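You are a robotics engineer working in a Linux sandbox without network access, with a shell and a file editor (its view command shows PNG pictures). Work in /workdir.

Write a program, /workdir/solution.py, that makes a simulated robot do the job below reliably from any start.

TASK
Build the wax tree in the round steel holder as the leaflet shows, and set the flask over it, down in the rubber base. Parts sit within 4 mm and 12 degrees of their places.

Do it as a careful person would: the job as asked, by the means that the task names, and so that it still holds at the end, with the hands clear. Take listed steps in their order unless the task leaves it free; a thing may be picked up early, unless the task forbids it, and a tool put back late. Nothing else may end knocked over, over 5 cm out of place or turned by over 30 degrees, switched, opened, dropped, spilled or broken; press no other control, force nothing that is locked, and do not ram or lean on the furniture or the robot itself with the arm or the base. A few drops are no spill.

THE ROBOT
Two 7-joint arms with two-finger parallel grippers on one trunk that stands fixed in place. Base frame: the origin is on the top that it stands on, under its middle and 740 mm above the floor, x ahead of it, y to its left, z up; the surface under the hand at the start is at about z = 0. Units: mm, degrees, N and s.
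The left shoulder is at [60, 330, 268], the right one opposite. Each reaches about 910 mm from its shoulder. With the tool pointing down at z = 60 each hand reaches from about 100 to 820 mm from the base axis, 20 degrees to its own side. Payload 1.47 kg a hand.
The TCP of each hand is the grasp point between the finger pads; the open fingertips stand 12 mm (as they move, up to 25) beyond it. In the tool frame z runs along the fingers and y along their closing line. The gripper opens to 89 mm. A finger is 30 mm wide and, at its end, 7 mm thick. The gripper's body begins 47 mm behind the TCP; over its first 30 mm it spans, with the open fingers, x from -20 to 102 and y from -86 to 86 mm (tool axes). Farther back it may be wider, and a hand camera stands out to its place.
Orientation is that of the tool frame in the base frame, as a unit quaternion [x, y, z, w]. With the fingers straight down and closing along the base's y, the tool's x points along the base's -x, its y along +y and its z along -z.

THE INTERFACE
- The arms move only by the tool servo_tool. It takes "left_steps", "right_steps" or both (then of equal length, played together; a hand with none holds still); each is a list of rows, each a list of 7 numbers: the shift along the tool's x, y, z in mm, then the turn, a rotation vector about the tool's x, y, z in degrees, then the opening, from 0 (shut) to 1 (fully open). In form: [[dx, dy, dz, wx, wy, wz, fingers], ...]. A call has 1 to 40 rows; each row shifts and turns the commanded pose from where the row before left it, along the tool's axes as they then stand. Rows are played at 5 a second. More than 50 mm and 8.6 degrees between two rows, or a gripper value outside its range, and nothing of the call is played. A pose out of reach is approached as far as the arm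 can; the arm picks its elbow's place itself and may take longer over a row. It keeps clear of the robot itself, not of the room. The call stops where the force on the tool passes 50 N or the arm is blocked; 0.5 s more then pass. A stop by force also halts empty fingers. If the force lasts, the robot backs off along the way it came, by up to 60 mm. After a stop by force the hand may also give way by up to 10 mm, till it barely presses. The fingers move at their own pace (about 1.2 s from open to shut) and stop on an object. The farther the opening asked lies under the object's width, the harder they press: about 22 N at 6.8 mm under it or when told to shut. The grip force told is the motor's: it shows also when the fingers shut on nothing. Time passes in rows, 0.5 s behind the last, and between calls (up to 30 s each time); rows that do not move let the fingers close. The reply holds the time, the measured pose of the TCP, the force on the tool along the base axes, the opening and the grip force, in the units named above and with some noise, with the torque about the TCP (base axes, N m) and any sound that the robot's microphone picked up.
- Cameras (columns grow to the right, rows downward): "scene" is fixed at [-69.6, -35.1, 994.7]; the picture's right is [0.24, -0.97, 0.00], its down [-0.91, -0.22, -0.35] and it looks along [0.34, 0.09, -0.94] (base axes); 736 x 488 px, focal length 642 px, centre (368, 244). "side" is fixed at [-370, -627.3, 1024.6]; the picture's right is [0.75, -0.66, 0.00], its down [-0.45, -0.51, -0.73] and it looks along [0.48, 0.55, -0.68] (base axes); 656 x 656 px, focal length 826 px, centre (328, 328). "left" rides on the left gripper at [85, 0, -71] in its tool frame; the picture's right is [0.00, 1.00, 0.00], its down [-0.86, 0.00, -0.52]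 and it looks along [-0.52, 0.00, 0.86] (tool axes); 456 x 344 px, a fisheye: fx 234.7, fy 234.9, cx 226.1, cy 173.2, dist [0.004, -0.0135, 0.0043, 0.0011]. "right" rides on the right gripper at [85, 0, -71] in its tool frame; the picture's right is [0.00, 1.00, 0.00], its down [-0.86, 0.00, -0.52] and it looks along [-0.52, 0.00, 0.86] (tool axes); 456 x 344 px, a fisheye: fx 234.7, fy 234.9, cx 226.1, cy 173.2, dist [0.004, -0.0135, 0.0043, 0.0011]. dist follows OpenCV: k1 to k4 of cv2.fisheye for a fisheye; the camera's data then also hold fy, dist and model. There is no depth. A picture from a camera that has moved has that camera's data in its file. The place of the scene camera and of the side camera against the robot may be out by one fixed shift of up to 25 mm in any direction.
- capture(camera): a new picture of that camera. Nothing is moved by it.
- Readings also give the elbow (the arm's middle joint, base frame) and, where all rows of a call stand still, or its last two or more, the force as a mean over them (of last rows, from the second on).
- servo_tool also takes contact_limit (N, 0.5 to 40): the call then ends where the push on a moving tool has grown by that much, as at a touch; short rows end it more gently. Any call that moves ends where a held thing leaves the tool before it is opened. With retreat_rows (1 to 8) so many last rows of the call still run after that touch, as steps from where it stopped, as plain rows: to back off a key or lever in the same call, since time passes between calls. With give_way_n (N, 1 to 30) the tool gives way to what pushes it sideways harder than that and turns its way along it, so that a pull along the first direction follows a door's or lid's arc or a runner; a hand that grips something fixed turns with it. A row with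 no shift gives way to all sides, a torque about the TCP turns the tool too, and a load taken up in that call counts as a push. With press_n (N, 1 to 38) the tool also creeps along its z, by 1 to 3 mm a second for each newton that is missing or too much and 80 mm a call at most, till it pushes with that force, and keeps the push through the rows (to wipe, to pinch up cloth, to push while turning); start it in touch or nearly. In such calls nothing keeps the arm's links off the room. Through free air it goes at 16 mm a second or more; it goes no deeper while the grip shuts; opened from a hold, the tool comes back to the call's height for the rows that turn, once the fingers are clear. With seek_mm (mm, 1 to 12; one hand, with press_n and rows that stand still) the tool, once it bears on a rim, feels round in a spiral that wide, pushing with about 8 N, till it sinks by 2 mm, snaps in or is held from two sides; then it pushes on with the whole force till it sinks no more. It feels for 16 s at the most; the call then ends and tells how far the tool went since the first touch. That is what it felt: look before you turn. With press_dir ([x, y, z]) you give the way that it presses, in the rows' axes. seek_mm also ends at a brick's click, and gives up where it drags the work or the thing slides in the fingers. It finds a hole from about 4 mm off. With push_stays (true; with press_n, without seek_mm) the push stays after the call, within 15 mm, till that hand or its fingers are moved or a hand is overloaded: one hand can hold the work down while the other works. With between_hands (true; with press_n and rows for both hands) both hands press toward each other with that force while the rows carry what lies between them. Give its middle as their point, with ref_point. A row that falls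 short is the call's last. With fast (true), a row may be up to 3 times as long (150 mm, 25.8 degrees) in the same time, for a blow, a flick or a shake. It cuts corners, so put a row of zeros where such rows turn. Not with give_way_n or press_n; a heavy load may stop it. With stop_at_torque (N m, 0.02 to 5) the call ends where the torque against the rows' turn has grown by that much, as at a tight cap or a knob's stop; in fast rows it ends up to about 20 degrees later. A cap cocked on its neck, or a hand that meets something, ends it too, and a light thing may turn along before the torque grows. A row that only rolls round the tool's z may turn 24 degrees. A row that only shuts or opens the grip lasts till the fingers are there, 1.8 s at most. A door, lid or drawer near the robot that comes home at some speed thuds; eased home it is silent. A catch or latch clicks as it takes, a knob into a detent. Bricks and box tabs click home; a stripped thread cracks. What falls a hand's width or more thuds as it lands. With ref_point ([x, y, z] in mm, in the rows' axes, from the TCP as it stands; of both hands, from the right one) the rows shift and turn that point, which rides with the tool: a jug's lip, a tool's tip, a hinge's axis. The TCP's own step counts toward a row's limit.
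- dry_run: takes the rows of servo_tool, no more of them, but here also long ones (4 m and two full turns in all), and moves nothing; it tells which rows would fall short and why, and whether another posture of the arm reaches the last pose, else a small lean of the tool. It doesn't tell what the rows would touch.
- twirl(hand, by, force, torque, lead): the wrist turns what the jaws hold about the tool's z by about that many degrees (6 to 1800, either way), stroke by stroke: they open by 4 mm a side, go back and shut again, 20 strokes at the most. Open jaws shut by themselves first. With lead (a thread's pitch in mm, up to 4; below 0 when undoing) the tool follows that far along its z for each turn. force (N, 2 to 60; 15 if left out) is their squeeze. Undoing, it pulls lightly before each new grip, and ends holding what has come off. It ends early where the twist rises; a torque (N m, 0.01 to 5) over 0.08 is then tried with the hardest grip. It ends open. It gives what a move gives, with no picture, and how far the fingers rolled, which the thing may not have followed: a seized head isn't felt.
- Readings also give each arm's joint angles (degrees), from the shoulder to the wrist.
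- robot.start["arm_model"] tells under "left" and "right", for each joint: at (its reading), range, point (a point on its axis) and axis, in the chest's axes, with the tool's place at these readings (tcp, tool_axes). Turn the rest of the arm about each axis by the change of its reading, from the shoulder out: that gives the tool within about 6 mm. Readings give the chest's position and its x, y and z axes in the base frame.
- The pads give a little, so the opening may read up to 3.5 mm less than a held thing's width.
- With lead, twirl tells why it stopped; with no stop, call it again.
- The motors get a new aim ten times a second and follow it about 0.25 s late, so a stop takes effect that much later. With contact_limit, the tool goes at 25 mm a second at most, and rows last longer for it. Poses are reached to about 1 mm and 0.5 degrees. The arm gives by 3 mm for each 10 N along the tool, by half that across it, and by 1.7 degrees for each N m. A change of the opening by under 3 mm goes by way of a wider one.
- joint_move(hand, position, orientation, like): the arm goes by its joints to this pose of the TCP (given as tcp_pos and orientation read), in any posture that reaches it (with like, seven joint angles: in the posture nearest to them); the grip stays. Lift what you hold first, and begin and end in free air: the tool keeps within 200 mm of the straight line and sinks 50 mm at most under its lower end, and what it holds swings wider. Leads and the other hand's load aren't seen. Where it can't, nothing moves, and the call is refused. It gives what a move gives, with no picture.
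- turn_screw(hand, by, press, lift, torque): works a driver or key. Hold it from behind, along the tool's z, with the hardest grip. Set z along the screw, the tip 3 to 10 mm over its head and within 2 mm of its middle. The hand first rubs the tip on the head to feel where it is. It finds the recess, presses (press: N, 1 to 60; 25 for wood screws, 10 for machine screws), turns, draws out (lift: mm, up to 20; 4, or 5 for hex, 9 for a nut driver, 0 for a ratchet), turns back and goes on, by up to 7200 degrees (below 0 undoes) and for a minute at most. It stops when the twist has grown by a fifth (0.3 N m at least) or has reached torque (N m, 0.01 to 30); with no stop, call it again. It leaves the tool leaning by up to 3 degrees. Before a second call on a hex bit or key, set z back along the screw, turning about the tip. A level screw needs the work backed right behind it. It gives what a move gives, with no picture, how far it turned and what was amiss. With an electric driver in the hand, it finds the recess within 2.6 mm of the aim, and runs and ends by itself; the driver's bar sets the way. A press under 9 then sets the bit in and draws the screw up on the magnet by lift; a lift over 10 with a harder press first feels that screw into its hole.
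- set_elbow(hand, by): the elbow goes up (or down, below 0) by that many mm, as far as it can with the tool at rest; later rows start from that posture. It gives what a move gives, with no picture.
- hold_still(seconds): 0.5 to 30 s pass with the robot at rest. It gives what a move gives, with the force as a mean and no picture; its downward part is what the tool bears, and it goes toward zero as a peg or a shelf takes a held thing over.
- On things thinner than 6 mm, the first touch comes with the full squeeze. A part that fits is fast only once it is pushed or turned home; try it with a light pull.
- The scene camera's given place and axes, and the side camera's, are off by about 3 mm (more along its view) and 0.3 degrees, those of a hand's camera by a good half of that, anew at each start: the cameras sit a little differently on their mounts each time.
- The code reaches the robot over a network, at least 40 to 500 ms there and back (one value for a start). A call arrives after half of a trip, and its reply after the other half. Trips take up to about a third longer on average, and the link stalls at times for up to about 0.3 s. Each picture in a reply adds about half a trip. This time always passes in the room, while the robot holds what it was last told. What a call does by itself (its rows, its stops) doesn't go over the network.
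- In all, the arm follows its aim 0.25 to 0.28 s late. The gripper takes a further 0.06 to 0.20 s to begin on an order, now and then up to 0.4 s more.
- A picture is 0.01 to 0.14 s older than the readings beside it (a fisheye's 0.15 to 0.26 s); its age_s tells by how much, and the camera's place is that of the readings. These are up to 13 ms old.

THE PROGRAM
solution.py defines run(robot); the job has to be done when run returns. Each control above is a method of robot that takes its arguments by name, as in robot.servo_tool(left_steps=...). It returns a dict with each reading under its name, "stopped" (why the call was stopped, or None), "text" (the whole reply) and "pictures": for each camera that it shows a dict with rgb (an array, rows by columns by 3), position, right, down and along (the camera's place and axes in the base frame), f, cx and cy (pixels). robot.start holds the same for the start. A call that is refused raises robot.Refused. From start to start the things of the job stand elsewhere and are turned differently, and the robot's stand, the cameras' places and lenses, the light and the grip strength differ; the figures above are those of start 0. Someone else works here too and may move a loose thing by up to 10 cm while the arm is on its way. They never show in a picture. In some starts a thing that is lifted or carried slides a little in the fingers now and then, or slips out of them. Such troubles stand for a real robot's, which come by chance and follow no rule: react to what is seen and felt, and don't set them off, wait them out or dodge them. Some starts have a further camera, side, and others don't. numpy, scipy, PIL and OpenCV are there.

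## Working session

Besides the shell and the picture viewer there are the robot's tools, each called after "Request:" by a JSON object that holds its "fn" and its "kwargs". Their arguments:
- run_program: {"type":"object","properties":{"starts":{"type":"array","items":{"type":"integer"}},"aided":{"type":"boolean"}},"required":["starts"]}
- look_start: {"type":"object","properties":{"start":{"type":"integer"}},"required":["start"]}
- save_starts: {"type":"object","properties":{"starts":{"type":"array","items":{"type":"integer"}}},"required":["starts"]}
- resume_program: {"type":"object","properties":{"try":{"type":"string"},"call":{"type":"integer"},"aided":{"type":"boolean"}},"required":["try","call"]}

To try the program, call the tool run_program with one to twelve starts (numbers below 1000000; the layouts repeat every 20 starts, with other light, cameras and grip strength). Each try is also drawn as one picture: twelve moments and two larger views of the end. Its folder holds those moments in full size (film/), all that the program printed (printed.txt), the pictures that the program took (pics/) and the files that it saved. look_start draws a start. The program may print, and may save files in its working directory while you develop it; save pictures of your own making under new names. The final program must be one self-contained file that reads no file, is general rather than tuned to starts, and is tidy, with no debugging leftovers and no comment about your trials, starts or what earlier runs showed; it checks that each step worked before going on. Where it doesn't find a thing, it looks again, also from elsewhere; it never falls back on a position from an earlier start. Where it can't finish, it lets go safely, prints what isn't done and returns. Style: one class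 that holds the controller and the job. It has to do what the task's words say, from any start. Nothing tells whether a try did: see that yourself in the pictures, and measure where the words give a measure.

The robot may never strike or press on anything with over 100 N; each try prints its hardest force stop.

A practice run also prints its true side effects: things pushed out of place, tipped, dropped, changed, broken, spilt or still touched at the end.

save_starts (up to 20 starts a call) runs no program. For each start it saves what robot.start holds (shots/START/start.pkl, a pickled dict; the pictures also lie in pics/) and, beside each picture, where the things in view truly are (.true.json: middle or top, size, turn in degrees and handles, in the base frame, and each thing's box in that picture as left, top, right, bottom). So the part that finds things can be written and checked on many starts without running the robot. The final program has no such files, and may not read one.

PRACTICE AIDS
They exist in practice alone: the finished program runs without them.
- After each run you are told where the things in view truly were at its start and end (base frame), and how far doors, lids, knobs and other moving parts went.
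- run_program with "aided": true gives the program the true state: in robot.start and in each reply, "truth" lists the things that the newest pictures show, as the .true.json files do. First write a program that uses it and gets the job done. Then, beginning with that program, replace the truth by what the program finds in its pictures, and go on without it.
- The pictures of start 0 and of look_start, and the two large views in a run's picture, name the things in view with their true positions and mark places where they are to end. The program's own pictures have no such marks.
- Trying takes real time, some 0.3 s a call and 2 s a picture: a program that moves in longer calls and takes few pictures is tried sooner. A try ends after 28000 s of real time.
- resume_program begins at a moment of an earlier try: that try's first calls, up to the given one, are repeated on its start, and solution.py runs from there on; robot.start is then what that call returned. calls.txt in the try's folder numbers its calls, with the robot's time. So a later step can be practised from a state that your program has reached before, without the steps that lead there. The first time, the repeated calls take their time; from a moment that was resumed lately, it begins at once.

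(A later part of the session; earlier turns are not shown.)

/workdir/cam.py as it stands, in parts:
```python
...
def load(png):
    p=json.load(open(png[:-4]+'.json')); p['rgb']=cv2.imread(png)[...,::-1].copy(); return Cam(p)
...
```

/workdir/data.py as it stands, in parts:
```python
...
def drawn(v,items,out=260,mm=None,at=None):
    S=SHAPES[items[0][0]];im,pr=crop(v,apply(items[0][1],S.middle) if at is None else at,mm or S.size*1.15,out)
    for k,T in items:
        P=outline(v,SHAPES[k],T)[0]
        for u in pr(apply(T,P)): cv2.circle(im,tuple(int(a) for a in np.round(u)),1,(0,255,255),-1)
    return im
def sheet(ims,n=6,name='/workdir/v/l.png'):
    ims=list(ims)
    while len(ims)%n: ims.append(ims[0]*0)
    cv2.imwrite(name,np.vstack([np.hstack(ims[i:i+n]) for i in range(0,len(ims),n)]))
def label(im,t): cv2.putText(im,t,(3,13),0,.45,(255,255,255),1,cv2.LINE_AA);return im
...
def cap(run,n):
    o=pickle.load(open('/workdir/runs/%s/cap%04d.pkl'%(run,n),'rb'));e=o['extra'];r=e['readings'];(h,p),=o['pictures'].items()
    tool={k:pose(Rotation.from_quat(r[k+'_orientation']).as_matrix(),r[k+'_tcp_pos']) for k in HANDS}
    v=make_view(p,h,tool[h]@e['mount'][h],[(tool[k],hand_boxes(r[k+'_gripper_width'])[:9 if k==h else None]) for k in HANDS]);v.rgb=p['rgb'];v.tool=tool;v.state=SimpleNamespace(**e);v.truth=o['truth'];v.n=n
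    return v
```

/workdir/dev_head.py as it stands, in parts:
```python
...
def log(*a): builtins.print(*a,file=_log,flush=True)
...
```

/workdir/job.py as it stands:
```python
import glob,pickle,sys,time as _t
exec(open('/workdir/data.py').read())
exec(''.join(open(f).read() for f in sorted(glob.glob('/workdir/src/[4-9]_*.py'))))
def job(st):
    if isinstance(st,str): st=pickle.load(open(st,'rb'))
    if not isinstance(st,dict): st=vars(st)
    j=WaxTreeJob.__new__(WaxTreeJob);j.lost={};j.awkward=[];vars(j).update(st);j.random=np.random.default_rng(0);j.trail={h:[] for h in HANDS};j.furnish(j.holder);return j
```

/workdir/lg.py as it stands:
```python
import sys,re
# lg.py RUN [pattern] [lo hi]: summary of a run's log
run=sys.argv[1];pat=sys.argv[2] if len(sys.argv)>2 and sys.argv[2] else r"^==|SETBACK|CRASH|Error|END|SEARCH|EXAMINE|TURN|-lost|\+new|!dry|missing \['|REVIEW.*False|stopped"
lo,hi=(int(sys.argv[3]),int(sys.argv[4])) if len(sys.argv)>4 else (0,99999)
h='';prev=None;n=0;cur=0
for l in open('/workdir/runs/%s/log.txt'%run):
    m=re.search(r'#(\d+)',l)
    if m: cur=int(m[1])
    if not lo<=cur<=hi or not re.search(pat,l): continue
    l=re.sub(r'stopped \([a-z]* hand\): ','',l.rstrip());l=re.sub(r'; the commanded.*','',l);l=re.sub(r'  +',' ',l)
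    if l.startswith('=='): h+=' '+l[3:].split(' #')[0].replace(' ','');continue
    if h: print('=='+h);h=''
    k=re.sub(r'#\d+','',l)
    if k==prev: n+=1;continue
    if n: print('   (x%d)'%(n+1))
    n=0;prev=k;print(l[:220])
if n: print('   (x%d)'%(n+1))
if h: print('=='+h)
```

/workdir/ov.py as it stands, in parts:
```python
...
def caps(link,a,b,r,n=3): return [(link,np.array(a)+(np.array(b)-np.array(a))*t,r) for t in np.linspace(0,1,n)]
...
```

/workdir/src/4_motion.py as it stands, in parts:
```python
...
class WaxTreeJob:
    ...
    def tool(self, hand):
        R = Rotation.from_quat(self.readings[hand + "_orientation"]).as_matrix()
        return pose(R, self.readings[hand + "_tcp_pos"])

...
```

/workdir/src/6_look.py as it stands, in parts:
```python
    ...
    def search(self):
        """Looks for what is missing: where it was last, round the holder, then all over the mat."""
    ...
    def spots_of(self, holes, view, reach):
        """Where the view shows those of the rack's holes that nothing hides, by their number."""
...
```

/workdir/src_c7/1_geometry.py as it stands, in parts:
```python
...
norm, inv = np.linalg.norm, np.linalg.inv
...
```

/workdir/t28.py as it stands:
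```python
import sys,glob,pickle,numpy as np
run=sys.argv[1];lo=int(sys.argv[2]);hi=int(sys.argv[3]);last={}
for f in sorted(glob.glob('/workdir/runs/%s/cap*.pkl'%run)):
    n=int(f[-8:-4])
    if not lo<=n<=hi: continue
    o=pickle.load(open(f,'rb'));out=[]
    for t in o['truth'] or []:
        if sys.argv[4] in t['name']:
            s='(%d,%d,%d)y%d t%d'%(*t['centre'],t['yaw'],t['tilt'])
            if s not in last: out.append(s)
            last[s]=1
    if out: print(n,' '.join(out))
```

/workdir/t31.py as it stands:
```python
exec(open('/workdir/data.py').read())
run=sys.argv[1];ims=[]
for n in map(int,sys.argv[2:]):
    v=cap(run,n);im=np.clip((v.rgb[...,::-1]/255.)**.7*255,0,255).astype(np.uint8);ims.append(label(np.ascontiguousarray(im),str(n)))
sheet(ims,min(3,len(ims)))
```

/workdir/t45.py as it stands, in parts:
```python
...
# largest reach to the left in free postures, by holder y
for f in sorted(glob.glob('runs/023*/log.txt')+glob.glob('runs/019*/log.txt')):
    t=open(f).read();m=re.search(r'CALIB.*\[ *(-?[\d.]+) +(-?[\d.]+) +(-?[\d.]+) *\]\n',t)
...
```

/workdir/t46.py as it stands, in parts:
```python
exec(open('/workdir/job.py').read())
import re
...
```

View /workdir/v/l.png

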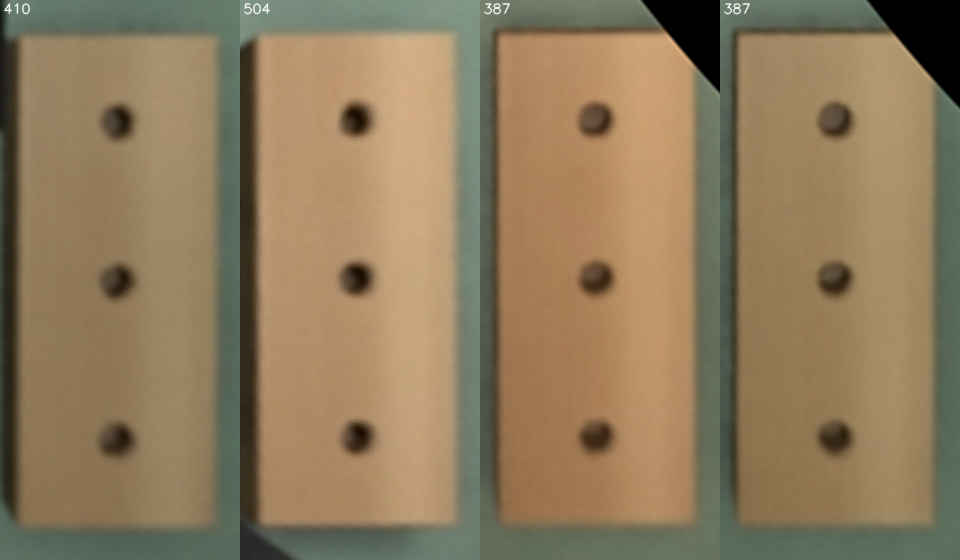

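```bash
cd /workdir && python lg.py 023_start3 "." 186 212 | cut -c1-150; python lg.py 023_start3 "." 270 283 | cut -c1-150;  python t28.py 023_start3 180 400 band | awk 'NR%5==1' | cut -c1-200 | head -20; python t31.py 023_start3 186 200 270 341 388 436
```

```text
 #186 capture left
 GAUGE #186 1 signet agree 0.46 dfoot [ 1.2 -0.4 -0.9] drot [1.8 0.5 0.6]
 slid 0.27
 RACKSHIFT [ 1.5 -0.2 0. ]
 #188 292s servo l [292.4 93.2 54.3] F [ 0.6 -0.1 0.4] w 22.7 L4
 #189 293s servo l [293.5 93. 54.3] F [-0.4 0.7 0. ] w 22.7 L
 #190 296s servo l [292.4 93.1 50.9] F [-1.1 -0.1 0.1] w 22.7 L3.0 TOUCH
 #191 298s servo l [292.9 92.9 50.5] F [-0.6 1. 0.1] w 22.7 L5.0 TOUCH
 #192 300s servo l [292.7 92.4 45.7] F [-1.1 0. 0.5] w 22.7 L5.0
 LETGO foot [268.3 92.5 6.8] off [-0.4 -0.7 -2.2]
 #193 301s servo l [292.7 92.4 45.7] F [0.3 0.7 0.2] w 28.5 L
 #194 303s servo l [294.6 93.5 101.1] F [0.6 0.1 0.8] w 28.5 L
 #195 304s servo l [294.6 93.6 99.8] F [ 0.8 -1.1 -0.6] w 50.2 L
 #197 capture left
PICK #197 left signet[269.5 92.5 33.3] y-90 t0 s0.88 tilt 0 cost 45 hold 0 seat
 #198 307s joint l [294.8 93.1 145.2] F [-0.2 0. 0.4] w 50.2 [-11 5 45 128 16 78 25]
 #199 309s joint l [269.5 92.8 117.7] F [ 0.6 -0.5 0.5] w 50.2 [ 47 -20 1 157 1 43 -43]
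 #201 capture left
 #203 313s servo l [269.7 93. 117.6] F [0.3 0.2 0.1] w 14.8 L
 #204 315s servo l [269.4 93.4 82.6] F [ 1. 0.5 -0.3] w 14.8 L4
 #205 316s servo l [268.9 92.3 82.3] F [-0.2 -0.5 0.9] w 14.8 L
 #206 318s servo l [268.4 91.1 64.7] F [-0.4 -0.2 -0.2] w 14.8 L3
 #207 319s servo l [268.4 91.1 64.8] F [-0.4 -0.2 0.2] w 14.8 L
 #208 321s servo l [269.6 91.3 119.2] F [ 0.6 0.4 -0.3] w 14.8 L
 #209 322s servo l [268.6 91.5 118.9] F [0.6 0.1 0.8] w 50.1 L
SETBACK #209 signet 1 the signet was not gripped
PICK #210 right signet[268.5 92.2 33.3] y-91 t0 s0.91 tilt 0 cost 26 hold 0 seat
 #211 326s joint l [424.4 175.9 439.2] F [-0.1 0.1 -0.1] w 50.1 [ 0 -12 2 100 33 100 -15]
 #212 328s joint r [268.8 92.3 118. ] F [-0.4 0.6 -0.1] w 49.9 [ 52 9 12 126 -3 46 -23]
 #270 capture right
 GAUGE #270 1 signet agree 0.73 dfoot [-0.2 0. 0.2] drot [-0.2 2.2 -0.1]
 slid 0.04
 RACKSHIFT [-0.2 -3.1 0. ]
 #272 412s servo r [256.7 69.3 50.8] F [-0.3 -0.8 0. ] w 22.6 L4
 #273 413s servo r [255.6 69.5 50.5] F [-0.1 -0.7 -0.3] w 22.6 L
 #274 414s servo r [255.2 68.4 50.6] F [-0.5 -0.1 0.6] w 22.6 L
 #275 415s servo r [255.3 68.4 50.5] F [-1. 0.7 0.7] w 22.6 L
 #276 417s servo r [256.6 68.8 47.6] F [0.6 0.7 1.4] w 22.6 L3.0 TOUCH
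 #277 419s servo r [256.7 68.3 47.3] F [-0.2 0.6 0.8] w 22.6 L5.0 TOUCH
 #278 421s servo r [256.4 68. 42.2] F [-1.2 0.3 2.6] w 22.6 L5.0
 LETGO foot [267.8 89.6 7.7] off [ 0.7 -0.8 -1.3]
 #279 422s servo r [255.9 68.2 41.9] F [-0.9 0. 2.1] w 28.8 L
 #280 424s servo r [255.5 68.6 96.3] F [0.2 0.5 0.1] w 28.8 L
 #281 426s servo r [255.6 68.6 96.3] F [-0.7 -0.2 0. ] w 50.0 L
 #283 capture right
PICK #283 right signet[267.5 89.8 33.3] y151 t0 s0.82 tilt 0 cost 30 hold 0 seat
182 (302,215,25)y3 t0 (304,175,25)y3 t0 (305,135,25)y3 t0 (307,95,25)y3 t0 (309,55,25)y3 t0Traceback (most recent call last):
  File "/workdir/t31.py", line 4, in <module>
    v=cap(run,n);im=np.clip((v.rgb[...,::-1]/255.)**.7*255,0,255).astype(np.uint8);ims.append(label(np.ascontiguousarray(im),str(n)))
  File "<string>", line 48, in cap
FileNotFoundError: [Errno 2] No such file or directory: '/workdir/runs/023_start3/cap0200.pkl'
```

```bash
cd /workdir && python t31.py 023_start3 186 201 270 341 388 436
```

```text
(no output)
```

View /workdir/v/l.png

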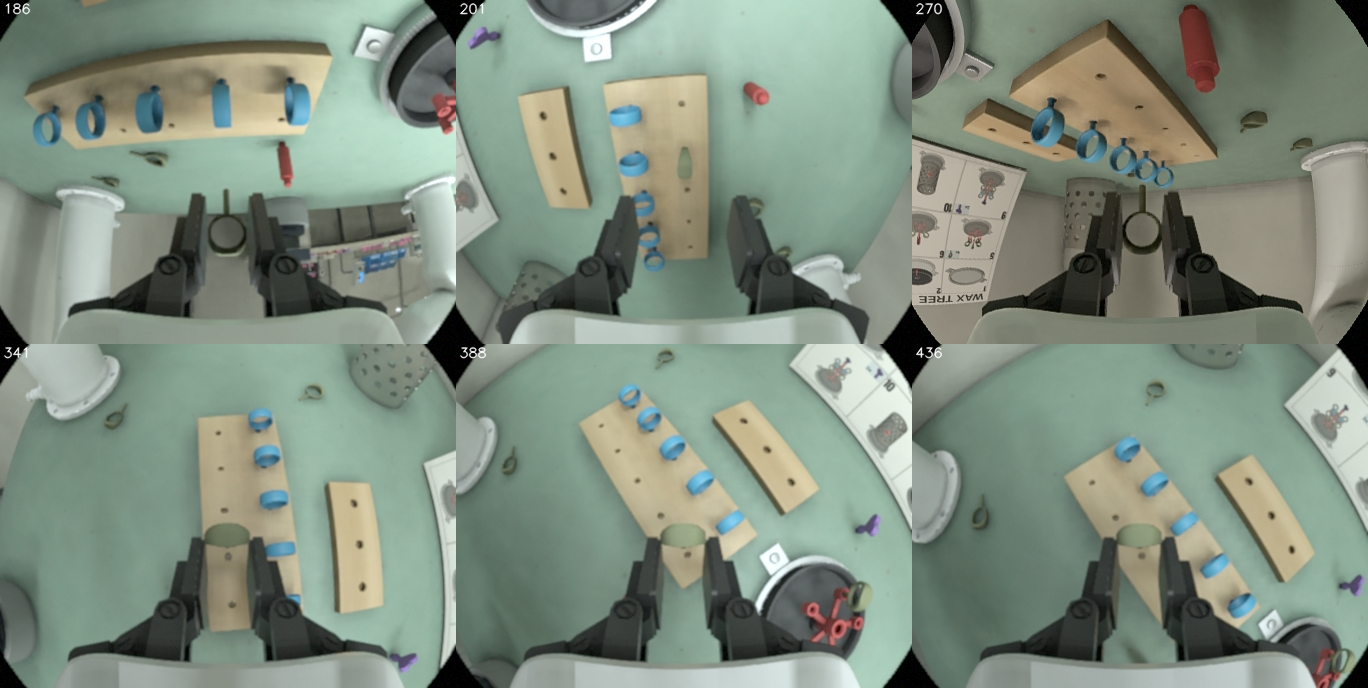

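```bash
cd /workdir && cat > t47.py <<'EOF'
exec(open('/workdir/job.py').read())
import re
rows=[]
for f in sorted(glob.glob('runs/023*/log.txt')):
    run=f[5:-8];L=open(f).read().split('\n')
    for i,l in enumerate(L):
        m=re.match(r' INSERT #(\d+) rack',l)
        if not m: continue
        n=int(m[1])+2;end=next((x for x in L[i:] if 'LETGO' in x or 'SETBACK' in x),'')
        nt=sum('L3.0' in x for x in L[i:L.index(end,i)])
        v=cap(run,n);j=job(v.state);h=v.hand;foot=(v.tool[h]@j.load[h].T)[:3,3]
        tgt=min(j.holes,key=lambda q:norm((q-foot)[:2]))
        holes=sorted(j.holes,key=lambda q:norm(q-tgt))[:4]
        sp=j.spots_of(holes,v,8)
        got=np.array(re.search(r'foot \[(.*?)\]',end)[1].split(),float)[:2]-tgt[:2] if 'LETGO' in end else end[-25:]
        print(run[9:],n,'probes',nt,'got',np.round(got,1) if 'LETGO' in end else got,'|',' '.join('%d:%s'%(norm(holes[k]-tgt),(s-holes[k])[:2].round(1)) for k,s in sp.items()))
EOF
OMP_NUM_THREADS=1 python t47.py | sed 's/  */ /g'
```

```text
11 107 probes 1 got [-0.8 -2.7] | 0:[-0.5 -2.2] 39:[-0.8 -2.5] 79:[ 0. -2.2]
11 260 probes 1 got [0.1 0.2] | 
11 350 probes 1 got [ 1. -0.5] | 39:[ 5. -7.5] 79:[0. 0.]
11 445 probes 1 got [-0.5 -1.1] | 39:[-0.2 -0.5] 79:[ 0. -1.] 119:[ 0. -1.]
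11 535 probes 1 got [1.4 0.3] | 
13 263 probes 1 got [-0. -2.] | 0:[-0.5 -2. ] 39:[ 0.5 -2.2] 79:[ 0. -3.]
13 326 probes 1 got [-0.2 -1.3] | 39:[-0.2 -1. ] 79:[-0.8 -0.8] 119:[-0.5 -1.2]
13 391 probes 1 got [-0.3 -1.4] | 39:[-0.2 -1.2] 79:[-0.5 -1.2] 119:[-0.8 -1.5]
15 190 probes 4 got [-0.5 0.3] | 0:[ 0. -1.] 39:[ 0.2 -1.2]
15 274 probes 1 got [ 0.5 -0. ] | 0:[-1. 0.] 39:[-0.2 0. ]
15 344 probes 1 got [-0.7 -1.1] | 0:[ 0.5 -1. ] 39:[ 0.8 -0.8] 39:[-0.2 -0.2]
15 447 probes 1 got [-1.1 -2.2] | 0:[-1. -1.8] 39:[-1. -1.5]
15 535 probes 1 got [-0.8 -1.3] | 0:[-0.2 -1. ] 39:[-0.8 -1.5]
16 178 probes 1 got [-0.7 -0.3] | 0:[-0.8 -1.5] 39:[-0.5 -1. ] 40:[ 0.2 -1. ]
16 431 probes 1 got [-0.9 -2.2] | 0:[-1. -1.] 39:[-1. -2.] 40:[-0.8 -2.2]
16 529 probes 2 got [ 0.1 -1.6] | 39:[-0.8 -1.5] 79:[-1.2 -2.5]
16 634 probes 7 got [-1.9 -4.2] | 39:[-1. -2.2] 79:[-1.2 -2.5]
16 768 probes 7 got the signet did not go in | 0:[-1. -4.2] 39:[-1.5 -5.2] 39:[-1. -4.8]
16 813 probes 7 got [-0.5 -0.8] | 0:[-1.5 -4. ] 40:[-1.8 -4.5]
16 1211 probes 2 got [-1.7 2.5] | 0:[-2. 2.8] 79:[-2.8 2.5] 119:[-2.8 2. ]
17 214 probes 1 got [-0.7 0.1] | 40:[-0.8 0. ] 79:[-0.5 0. ]
17 275 probes 3 got [-1.8 -0.2] | 39:[-0.8 0.2] 79:[-0.2 -0.2] 119:[ 0. -0.2]
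17 343 probes 1 got [-1.2 -0. ] | 0:[-1.5 -1. ] 39:[-1.5 -1. ] 40:[-1. -1.2] 79:[-1.2 -1. ]
17 420 probes 1 got [-0.6 0.1] | 40:[-0.5 0.2] 79:[-0.8 0. ]
18 216 probes 1 got [ 0.9 -1. ] | 39:[ 0.8 -0.2]
18 315 probes 1 got the signet did not go in | 40:[ 0.5 -0.8]
18 492 probes 3 got [ 0. -1.] | 39:[ 1.2 -0.5]
19 111 probes 1 got [-2. 0.3] | 79:[ 0.2 -1. ]
19 290 probes 1 got [-0.7 -0.2] | 79:[-0.8 -0.8]
3 186 probes 1 got [ 1. -1.] | 79:[ 1.2 -1.2]
3 270 probes 1 got [ 0.5 -3.9] | 0:[-0.5 -3.2] 39:[ 0. -3.] 40:[-0.5 -4. ] 79:[-1. -3.]
3 341 probes 7 got the signet did not go in | 39:[ 1.8 -4.2] 40:[ 0.5 -3.5] 79:[-0.2 -3.5]
3 388 probes 7 got the signet did not go in | 79:[ 1. -3.5] 118:[ 0. -3.8] 159:[-1. -4.]
3 436 probes 7 got the signet did not go in | 79:[-1.2 -3.5]
3 509 probes 1 got [-1.7 -2.3] | 40:[-1. -2.5]
4 255 probes 1 got the signet did not go in | 39:[1. 0.2]
4 273 probes 1 got [ 0.3 -0.1] | 39:[ 0.5 -0.5] 79:[7.8 7.2]
4 310 probes 1 got [-0.3 -0. ] | 119:[ 2.2 -0.2]
4 401 probes 1 got [-0.2 0.8] | 119:[ 2. -1.]
4 493 probes 1 got [-0.3 0.5] | 119:[2.2 0. ]
4 599 probes 1 got [0.3 1. ] | 119:[ 1.8 -0.5]
4 690 probes 1 got [0.1 0.5] | 119:[1.8 0.5]
5 129 probes 7 got the signet did not go in | 0:[-0.2 -0.2] 39:[-0.5 -0.5]
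5 183 probes 1 got [ 1.8 -0.1] | 79:[ 0.2 -1. ]
5 360 probes 1 got [ 1.7 -0.6] | 79:[ 0.8 -1. ]
5 454 probes 1 got [ 2.1 -0.9] | 79:[ 1.5 -1.8]
5 525 probes 3 got [ 0.5 -2.9] | 0:[ 1.5 -2.5] 39:[ 2. -2.2] 40:[ 1. -2.8]
5 773 probes 2 got [ 4.7 -2.7] | 39:[ 3.2 -2.8] 79:[ 0.8 -4.5]<string>:644: RuntimeWarning: invalid value encountered in log
```

```bash
cd /workdir && for s in 12 18 15; do echo "--- $s"; python lg.py 023_start$s | cut -c1-200 | head -60; done
```

```text
--- 12
== rubberbase
EXAMINE #75 signet[376. 93.2 8.5] y137 t105 s0.92L
 +new #85 signet[375.1 93.8 5.5] y140 t113 s0.91L
== shorttrunk
 #144 260s joint l [375.1 67.1 97.9] F [-0.4 -0.3 0.2] w 0.0 [-33 4 72 139 -6 40 -77] !DEV like [-42 13 89 139 -19 42 -58] the held thing left the tool
SETBACK #144 short trunk the left arm was stopped on its way
SEARCH #146 ['short trunk']
 +new #156 short trunk[429.6 170.7 6. ] y20 t90 s0.97
EXAMINE #156 short trunk[429.6 170.7 6. ] y20 t90 s0.97
 +new #165 short trunk[429.3 171.3 6. ] y21 t90 s0.98
SETBACK #165 short trunk there is no way to grip the short trunk
EXAMINE #166 short trunk[429.3 171.3 6. ] y21 t90 s0.98
 +new #175 short trunk[429.5 171.4 6. ] y21 t90 s0.98
SETBACK #175 short trunk there is no way to grip the short trunk
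EXAMINE #176 short trunk[429.5 171.4 6. ] y21 t90 s0.98
 +new #185 short trunk[429.3 171.1 6. ] y20 t90 s0.98
SETBACK #185 short trunk there is no way to grip the short trunk
EXAMINE #186 short trunk[429.3 171.1 6. ] y20 t90 s0.98
 +new #195 short trunk[429.3 171.4 6. ] y21 t90 s0.98
SETBACK #195 short trunk there is no way to grip the short trunk
EXAMINE #196 short trunk[429.3 171.4 6. ] y21 t90 s0.98
 +new #205 short trunk[429.4 171.2 6. ] y21 t90 s0.98
SETBACK #205 short trunk there is no way to grip the short trunk
EXAMINE #206 short trunk[429.4 171.2 6. ] y21 t90 s0.98
 +new #215 short trunk[429.3 171.4 6. ] y20 t90 s0.98
SETBACK #215 short trunk there is no way to grip the short trunk
EXAMINE #216 short trunk[429.3 171.4 6. ] y20 t90 s0.98
 +new #225 short trunk[429.3 171.2 6. ] y21 t90 s0.98
SETBACK #225 short trunk there is no way to grip the short trunk
EXAMINE #226 short trunk[429.3 171.2 6. ] y21 t90 s0.98
 +new #235 short trunk[429.3 171.3 6. ] y21 t90 s0.98
SETBACK #235 short trunk there is no way to grip the short trunk
EXAMINE #236 short trunk[429.3 171.3 6. ] y21 t90 s0.98
 +new #245 short trunk[429.4 171.4 6. ] y21 t90 s0.98
SETBACK #245 short trunk there is no way to grip the short trunk
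EXAMINE #246 short trunk[429.4 171.4 6. ] y21 t90 s0.98
 +new #255 short trunk[429.4 171.2 6. ] y21 t90 s0.98
SETBACK #255 short trunk there is no way to grip the short trunk
EXAMINE #256 short trunk[429.4 171.2 6. ] y21 t90 s0.98
 +new #265 short trunk[429.3 171.3 6. ] y21 t90 s0.98
SETBACK #265 short trunk there is no way to grip the short trunk
EXAMINE #266 short trunk[429.3 171.3 6. ] y21 t90 s0.98
 +new #275 short trunk[429.4 171.2 6. ] y21 t90 s0.98
SETBACK #275 short trunk there is no way to grip the short trunk
EXAMINE #276 short trunk[429.4 171.2 6. ] y21 t90 s0.98
 +new #285 short trunk[429.3 171.3 5.9] y21 t90 s0.98
SETBACK #285 short trunk there is no way to grip the short trunk
EXAMINE #286 short trunk[429.3 171.3 5.9] y21 t90 s0.98
 +new #295 short trunk[429.5 171.3 6. ] y21 t90 s0.98
SETBACK #295 short trunk there is no way to grip the short trunk
EXAMINE #296 short trunk[429.5 171.3 6. ] y21 t90 s0.98
 +new #305 short trunk[429.4 171.3 5.9] y21 t90 s0.98
SETBACK #305 short trunk there is no way to grip the short trunk
EXAMINE #306 short trunk[429.4 171.3 5.9] y21 t90 s0.98
 +new #315 short trunk[429.4 171.4 6. ] y22 t90 s0.98
SETBACK #315 short trunk there is no way to grip the short trunk
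EXAMINE #316 short trunk[429.4 171.4 6. ] y22 t90 s0.98
 +new #325 short trunk[429.4 171.4 6. ] y22 t90 s0.98
SETBACK #325 short trunk there is no way to grip the short trunk
EXAMINE #326 short trunk[429.4 171.4 6. ] y22 t90 s0.98
--- 18
== rubberbase
EXAMINE #81 signet[297.4 -52.3 10.8] y30 t93 s0.94L
 +new #90 signet[297. -52.1 10.5] y30 t93 s0.92L
SETBACK #97 rubber base there is no room to grip the signet
== shorttrunk
 #166 305s servo l [338. -75.6 44.9] F [ 0.5 -0.3 0.2] w 11.6 L20.0 stopped in row 3 (left hand): the force on the tool passed its limit at 50 N (the readings are from after the stop)
== lowerrunner signet1
 -lost #232 signet[93.9 89.1 4.2] y43 t85 s0.61
 +new #232 signet[107.9 80.7 27. ] y18 t0 s0.76
SETBACK #274 signet 1 the signet 1 is not in its place
 +new #279 signet[101.7 86.9 8.5] y-83 t108 s0.72L
SETBACK #279 signet 1 there is no room to grip the signet
EXAMINE #280 signet[101.7 86.9 8.5] y-83 t108 s0.72L
 -lost #289 signet[106.3 80.9 27. ] y7 t0 s0.60
 +new #289 signet[100.5 87.5 9.5] y-98 t110 s0.90L
 -lost #293 long trunk[249.7 -99.5 22.5] y2 t0 s0.96
 +new #293 long trunk[341.9 -47.3 31.5] y1 t0 s0.81
 #309 570s joint l [148.3 143.8 102.4] F [-0.3 -0.4 -0.5] w 23.0 [102 -28 4 172 -42 66 -32] the arm was blocked
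SETBACK #309 signet 1 the left arm was stopped on its way
SETBACK #319 signet 1 the signet did not go in
 #330 606s joint l [146.8 155.8 96.4] F [ 0.5 -0.2 0.1] w 23.0 [102 -25 3 170 -39 68 -32] the arm was blocked
SETBACK #330 signet 1 the left arm was stopped on its way
 #332 610s joint l [129.7 141.2 98.3] F [-0.7 -0.1 0.4] w 23.0 [108 -28 4 172 -42 66 -34] the arm was blocked
SETBACK #332 signet 1 the left arm was stopped on its way
 #334 613s joint l [127.6 139.6 98.2] F [ 0. -0.3 -0.4] w 23.0 [109 -27 4 172 -42 66 -35] the arm was blocked (upper arm on something outside)
SETBACK #334 signet 1 the left arm was stopped on its way
 #336 626s joint l [133.9 135.9 112.9] F [0.1 0.3 0.1] w 23.0 [105 -28 2 169 -38 69 -34] the arm was blocked (upper arm on something outside)
SETBACK #336 signet 1 the left arm was stopped on its way
 #376 726s joint r [238.2 33.6 111.1] F [-0.3 0. 0.6] w 0.0 [-12 19 66 130 10 56 25] !DEV like [-11 23 81 130 7 44 92] the held thing left the tool
SETBACK #376 signet 1 the right arm was stopped on its way
SEARCH #378 ['signet']
 -lost #390 long trunk[340.9 -46.2 31.5] y-2 t0 s0.60
 +new #390 long trunk[249.6 -98.8 22.5] y-1 t0 s0.93
 +new #390 signet[293. 111.5 4.2] y-89 t85 s0.90
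 still missing ['signet']
EXAMINE #445 signet[302.4 83.4 4.4] y-159 t86 s0.84L
 +new #455 signet[301. 85.2 4.2] y-161 t85 s0.90
SETBACK #462 signet 1 the left arm refused a move
SETBACK #558 signet 1 the signet did not go in
   (x5)
SETBACK #674 signet 1 there is no place for the signet
   (x6)
END 1360s #685 cpu 321
--- 15
== rubberbase
 -lost #83 base[ 359.7 -263. 10. ] y2 t0 s0.60
 +new #83 base[ 404. -182.3 10. ] y-1 t0 s0.96
SETBACK #83 rubber base the base has moved
 #103 144s servo r [287.7 -20.3 36.7] F [-0.3 0.2 -0.2] w 15.8 L25.0 stopped in row 2 (right hand): the force on the tool passed its limit at 50 N (the readings are from after the stop)
== shorttrunk lowerrunner signet1 signet2 signet3
SETBACK #379 signet 3 the signet has slid in the fingers
== signet4 signet5 longtrunk upperrunner band1 band2 band3 band4 band5 heart flask
END 1292s #869 cpu 169
```

```bash
cd /workdir && python lg.py 023_start18 "." 140 202 | grep -v capture | cut -c1-170 ; python lg.py 023_start15 "." 96 108 | grep -v capture | cut -c1-170
```

```text
 #140 265s servo r [336.9 -69.6 92. ] F [-0.4 1.1 0. ] w 49.7 L
 REFIT #142 rubber base [-1.7 0.1] yaw -0.2 -> 0.0 agree 0.61
 CONFIRM #142 rubber base ['0.97']
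== shorttrunk
PICK #142 left short trunk[558.1 230.9 13.5] y-0 t0 s0.97 tilt 0 cost 21 hold 0 seat
 #143 270s joint l [558. 230.5 90.3] F [ 0.3 0.2 -0.4] w 49.8 [ 6 18 5 118 -2 44 -78]
 #147 273s servo l [558.1 230.6 90.6] F [-0.8 -1. -0.6] w 20.2 L
 #148 275s servo l [559.6 229.6 53.9] F [-0.1 1. 0.2] w 20.2 L4
 #149 278s servo l [559. 230.6 37.2] F [-0.1 -0.3 -0.5] w 20.2 L3
 #150 279s servo l [559.1 230.1 37.1] F [ 0. -0.4 0.4] w 12.2 L
 #151 281s servo l [559.2 229. 92.9] F [0.2 0. 0.1] w 12.2 L
 got w 12.2 (11.9) short trunk[559.3 229.2 13.5] y-2 t0 s0.99
 #152 285s joint r [ 424.8 -177.2 440.5] F [0. 1.5 0.1] w 49.7 [ -1 -12 3 100 33 100 -15]
 #153 287s joint l [558.9 229.3 202.4] F [-0.2 -0.1 0.4] w 12.2 [ 5 9 7 110 -1 61 -80]
 #154 288s joint l [334.4 -69. 105.1] F [0.4 0.6 0.4] w 12.2 [ 47 12 8 123 -2 44 -33]
 INSERT #154 short trunk left yaw 0 lean 0
 GAUGE #156 1 short trunk agree 0.31 dfoot [-0.3 -0.1 -0. ] drot [-0.1 0.1 2.9]
 slid 0.26
 REFIT #156 rubber base [ 1.2 -1.7] yaw 0.0 -> 0.4 agree 0.56
 #158 293s servo l [335.9 -70. 60.2] F [ 0.3 -0.2 -0.4] w 12.2 L4
 #159 294s servo l [335.7 -70.7 60.2] F [-0.3 0.4 0.1] w 12.2 L
 #160 295s servo l [335.8 -70.7 60.2] F [-0.2 -0.3 0.3] w 12.2 L
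 #161 296s servo l [336.8 -71.7 60.2] F [ 0. -0.2 -0.1] w 12.2 L
 #162 298s servo l [337.3 -71.9 56.5] F [1. 0.5 1.1] w 12.2 L3.0 TOUCH
 #163 300s servo l [337.3 -71.9 56.4] F [-0.3 0. 1. ] w 12.2 L5.0 TOUCH
 #164 302s servo l [337.4 -72.1 56.3] F [0. 1.1 0.3] w 11.6 L8.0 TOUCH
 #165 303s servo l [338.3 -76.2 52.8] F [-4. 1.6 16. ] w 11.8 L20.0
 #166 305s servo l [338. -75.6 44.9] F [ 0.5 -0.3 0.2] w 11.6 L20.0 stopped in row 3 (left hand): the force on the tool passed its limit at 50 N (the readings are from af
 LETGO foot [338.3 -76.1 7.8] off [ 1.7 -4.6 -5.5]
 #167 306s servo l [338. -75.8 44.8] F [-1.1 0.3 1. ] w 19.7 L
 #168 308s servo l [338.1 -75.5 100.3] F [ 0.1 0.4 -0.2] w 19.7 L
 #169 310s servo l [338.1 -75.5 100.2] F [ 0.4 -1.4 -0.6] w 49.8 L
 REFIT #171 short trunk [ 1.3 -1.6] yaw -0.3 -> -1.1 agree 0.42
 CONFIRM #171 short trunk ['0.93']
== lowerrunner
PICK #171 left runner[ 214.4 -164.8 6.4] y45 t0 s0.97 tilt 0 cost 31 hold 0 seat
 #172 314s joint l [ 214.8 -164.8 89.1] F [-0.1 0.4 0.4] w 49.8 [ 71 20 2 116 -1 45 -62]
 #176 318s servo l [ 214.6 -165.1 89.1] F [-0.6 -0.2 0.7] w 19.4 L
 #177 320s servo l [ 214. -164.8 54.2] F [ 0.4 0.2 -0.8] w 19.4 L4
 #178 322s servo l [ 214.3 -164.8 33.4] F [ 0.1 -0.2 -0.5] w 19.4 L3
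 #179 324s servo l [ 214.3 -164.9 33.6] F [-0.6 -0.3 0.9] w 13.8 L
 #180 326s servo l [ 213.6 -165.4 88.7] F [-0.1 -0.2 -0.4] w 13.8 L
 got w 13.8 (14.5) runner[ 213.8 -165. 6.4] y45 t0 s0.98
 #181 329s joint l [336.7 -73.1 120.9] F [0.4 0.2 0.3] w 13.8 [ 57 12 -2 122 1 47 55]
 INSERT #181 lower runner left yaw 180 lean 0
 GAUGE #183 1 runner agree 0.71 dfoot [-0. 0.1 0. ] drot [ 0. 0.7 -5.5]
 slid 0.14
 REFIT #183 short trunk [-1. 0.3] yaw -1.1 -> -1.2 agree 0.49
 #185 334s servo l [337.3 -73. 75.5] F [ 0.1 0.4 -0.4] w 13.8 L4
 #186 338s servo l [337.2 -73.1 69.7] F [-0.6 -0.3 1.1] w 13.8 L3.0 TOUCH
 #187 340s servo l [337.7 -74.1 69. ] F [ 0.4 -1.4 1.4] w 13.8 L5.0 TOUCH
 #188 342s servo l [337.9 -75. 67.7] F [ 0.3 -1.7 6.5] w 13.8 L8.0
 #189 343s servo l [339.5 -73.4 64.5] F [ 0.7 2.1 12.4] w 13.8 L12.0
 LETGO foot [339.6 -73.6 31.3] off [ 2.7 -0.7 -1.2]
 #190 345s servo l [339. -73.1 65. ] F [0.1 0.7 0.3] w 20.2 L
 #191 347s servo l [336.8 -71.9 112.6] F [-0.3 -0.1 -0.4] w 20.2 L
 #192 348s servo l [336.2 -72.5 112.3] F [ 0.5 -0.1 -0.2] w 49.9 L
 REFIT #194 lower runner [ 1.6 -1.1] yaw -179.9 -> -179.6 agree 0.13
 CONFIRM #194 lower runner ['0.62']
== signet1
PICK #194 left signet[296.1 179.1 4.2] y2 t85 s0.86 tilt 50 cost 49 hold 40 rack
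 #195 367s joint l [296.1 169.5 194. ] F [-0.6 -1.2 -0.6] w 49.9 [101 0 -45 129 -24 95 155]
 #196 369s joint l [296.6 169.5 83.4] F [1. 0.5 1.3] w 49.9 [115 28 -62 134 -6 73 143]
 #200 372s servo l [296.8 169.6 83.5] F [ 0. -0.1 1.1] w 28.8 L
 #201 374s servo l [296.5 170. 47.7] F [-0.1 -0.6 0.1] w 28.8 L4
 #202 377s servo l [296.2 170.2 28.8] F [ 0. 0. -0.2] w 28.8 L3
 GAUGE #97 1 base agree 0.90 dfoot [-0.1 0.1 -0. ] drot [ 0. 0.4 -0.2]
 slid 0.14
 #99 137s servo r [287.6 -20.3 45.1] F [-0.1 1.2 -0.6] w 15.8 L4
 #100 140s servo r [287.4 -20.7 38.8] F [-0.8 -0.1 -0.4] w 15.8 L3.0 TOUCH
 #101 142s servo r [287.4 -20.9 38. ] F [-0.8 1.1 0.1] w 15.8 L5.0 TOUCH
 #102 143s servo r [287.3 -20.9 38. ] F [-0.7 0.1 0.1] w 15.8 L8.0 TOUCH
 #103 144s servo r [287.7 -20.3 36.7] F [-0.3 0.2 -0.2] w 15.8 L25.0 stopped in row 2 (right hand): the force on the tool passed its limit at 50 N (the readings are from 
 LETGO foot [287.6 -20.2 4. ] off [ 0.6 -0.2 -0. ]
 #104 147s servo r [287.6 -19.1 36.4] F [-0.4 -0.2 0.2] w 26.1 L
 #105 148s servo r [287.3 -19.5 91.4] F [-0.4 -0.8 0.6] w 26.1 L
 #106 150s servo r [287.4 -19.5 91.3] F [-1.3 0.8 -0.5] w 50.0 L
 REFIT #108 rubber base [ 0.5 -1.2] yaw 0.1 -> 1.2 agree 0.73
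 CONFIRM #108 rubber base ['0.99']
== shorttrunk
PICK #108 right short trunk[ 261.3 -171.1 13.5] y4 t0 s0.96 tilt 0 cost 35 hold 0 seat
```

```bash
cd /workdir && cat > t48.py <<'EOF'
exec(open('/workdir/job.py').read())
# t48.py RUN mm caps...: crops round the holder with the tree's outlines
run=sys.argv[1];ims=[]
for n in map(int,sys.argv[3:]):
    v=cap(run,n);s=v.state;it=[(t.kind,t.T) for k,t in s.tree.items() if k!='holder'];h=v.hand
    if s.load[h]: it.append((s.load[h].kind,v.tool[h]@s.load[h].T))
    top=max(T[2,3] for k,T in it)
    ims.append(label(drawn(v,it,440,float(sys.argv[2]),s.holder+[0,0,min(top,60)]),str(n)))
sheet(ims,min(3,len(ims)))
EOF
python t48.py 023_start18 65 142 156 171 183 194 266; python t28.py 023_start18 130 280 "base" | cut -c1-100;python t28.py 023_start18 130 280 "short" | cut -c1-100; python t28.py 023_start18 170 280 "runner" | cut -c1-100
```

```text
134 (337,-70,68)y-166 t0
142 (337,-70,14)y-166 t0
134 (559,229,14)y-166 t0
156 (335,-69,81)y-167 t0
171 (338,-76,28)y-166 t36
194 (337,-72,25)y-174 t79
171 (307,-275,9)y-3 t0 (217,-166,9)y62 t0
183 (337,-70,96)y-156 t0
194 (325,-61,32)y-143 t39
274 (324,-61,32)y-143 t38Traceback (most recent call last):
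  File "/workdir/t48.py", line 5, in <module>
    v=cap(run,n);s=v.state;it=[(t.kind,t.T) for k,t in s.tree.items() if k!='holder'];h=v.hand
  File "<string>", line 48, in cap
FileNotFoundError: [Errno 2] No such file or directory: '/workdir/runs/023_start18/cap0266.pkl'
```

View /workdir/v/l.png

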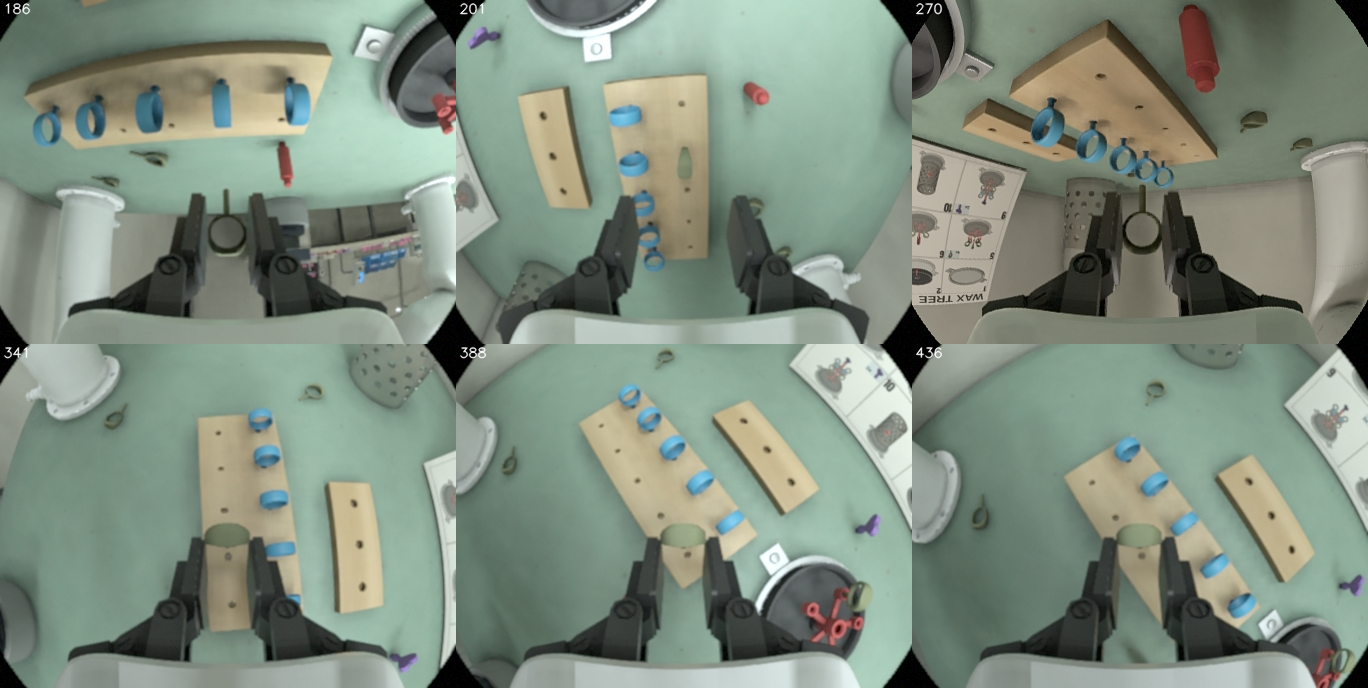

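```bash
cd /workdir && python t48.py 023_start18 65 134 142 156 171 183 194
```

```text
(no output)
```

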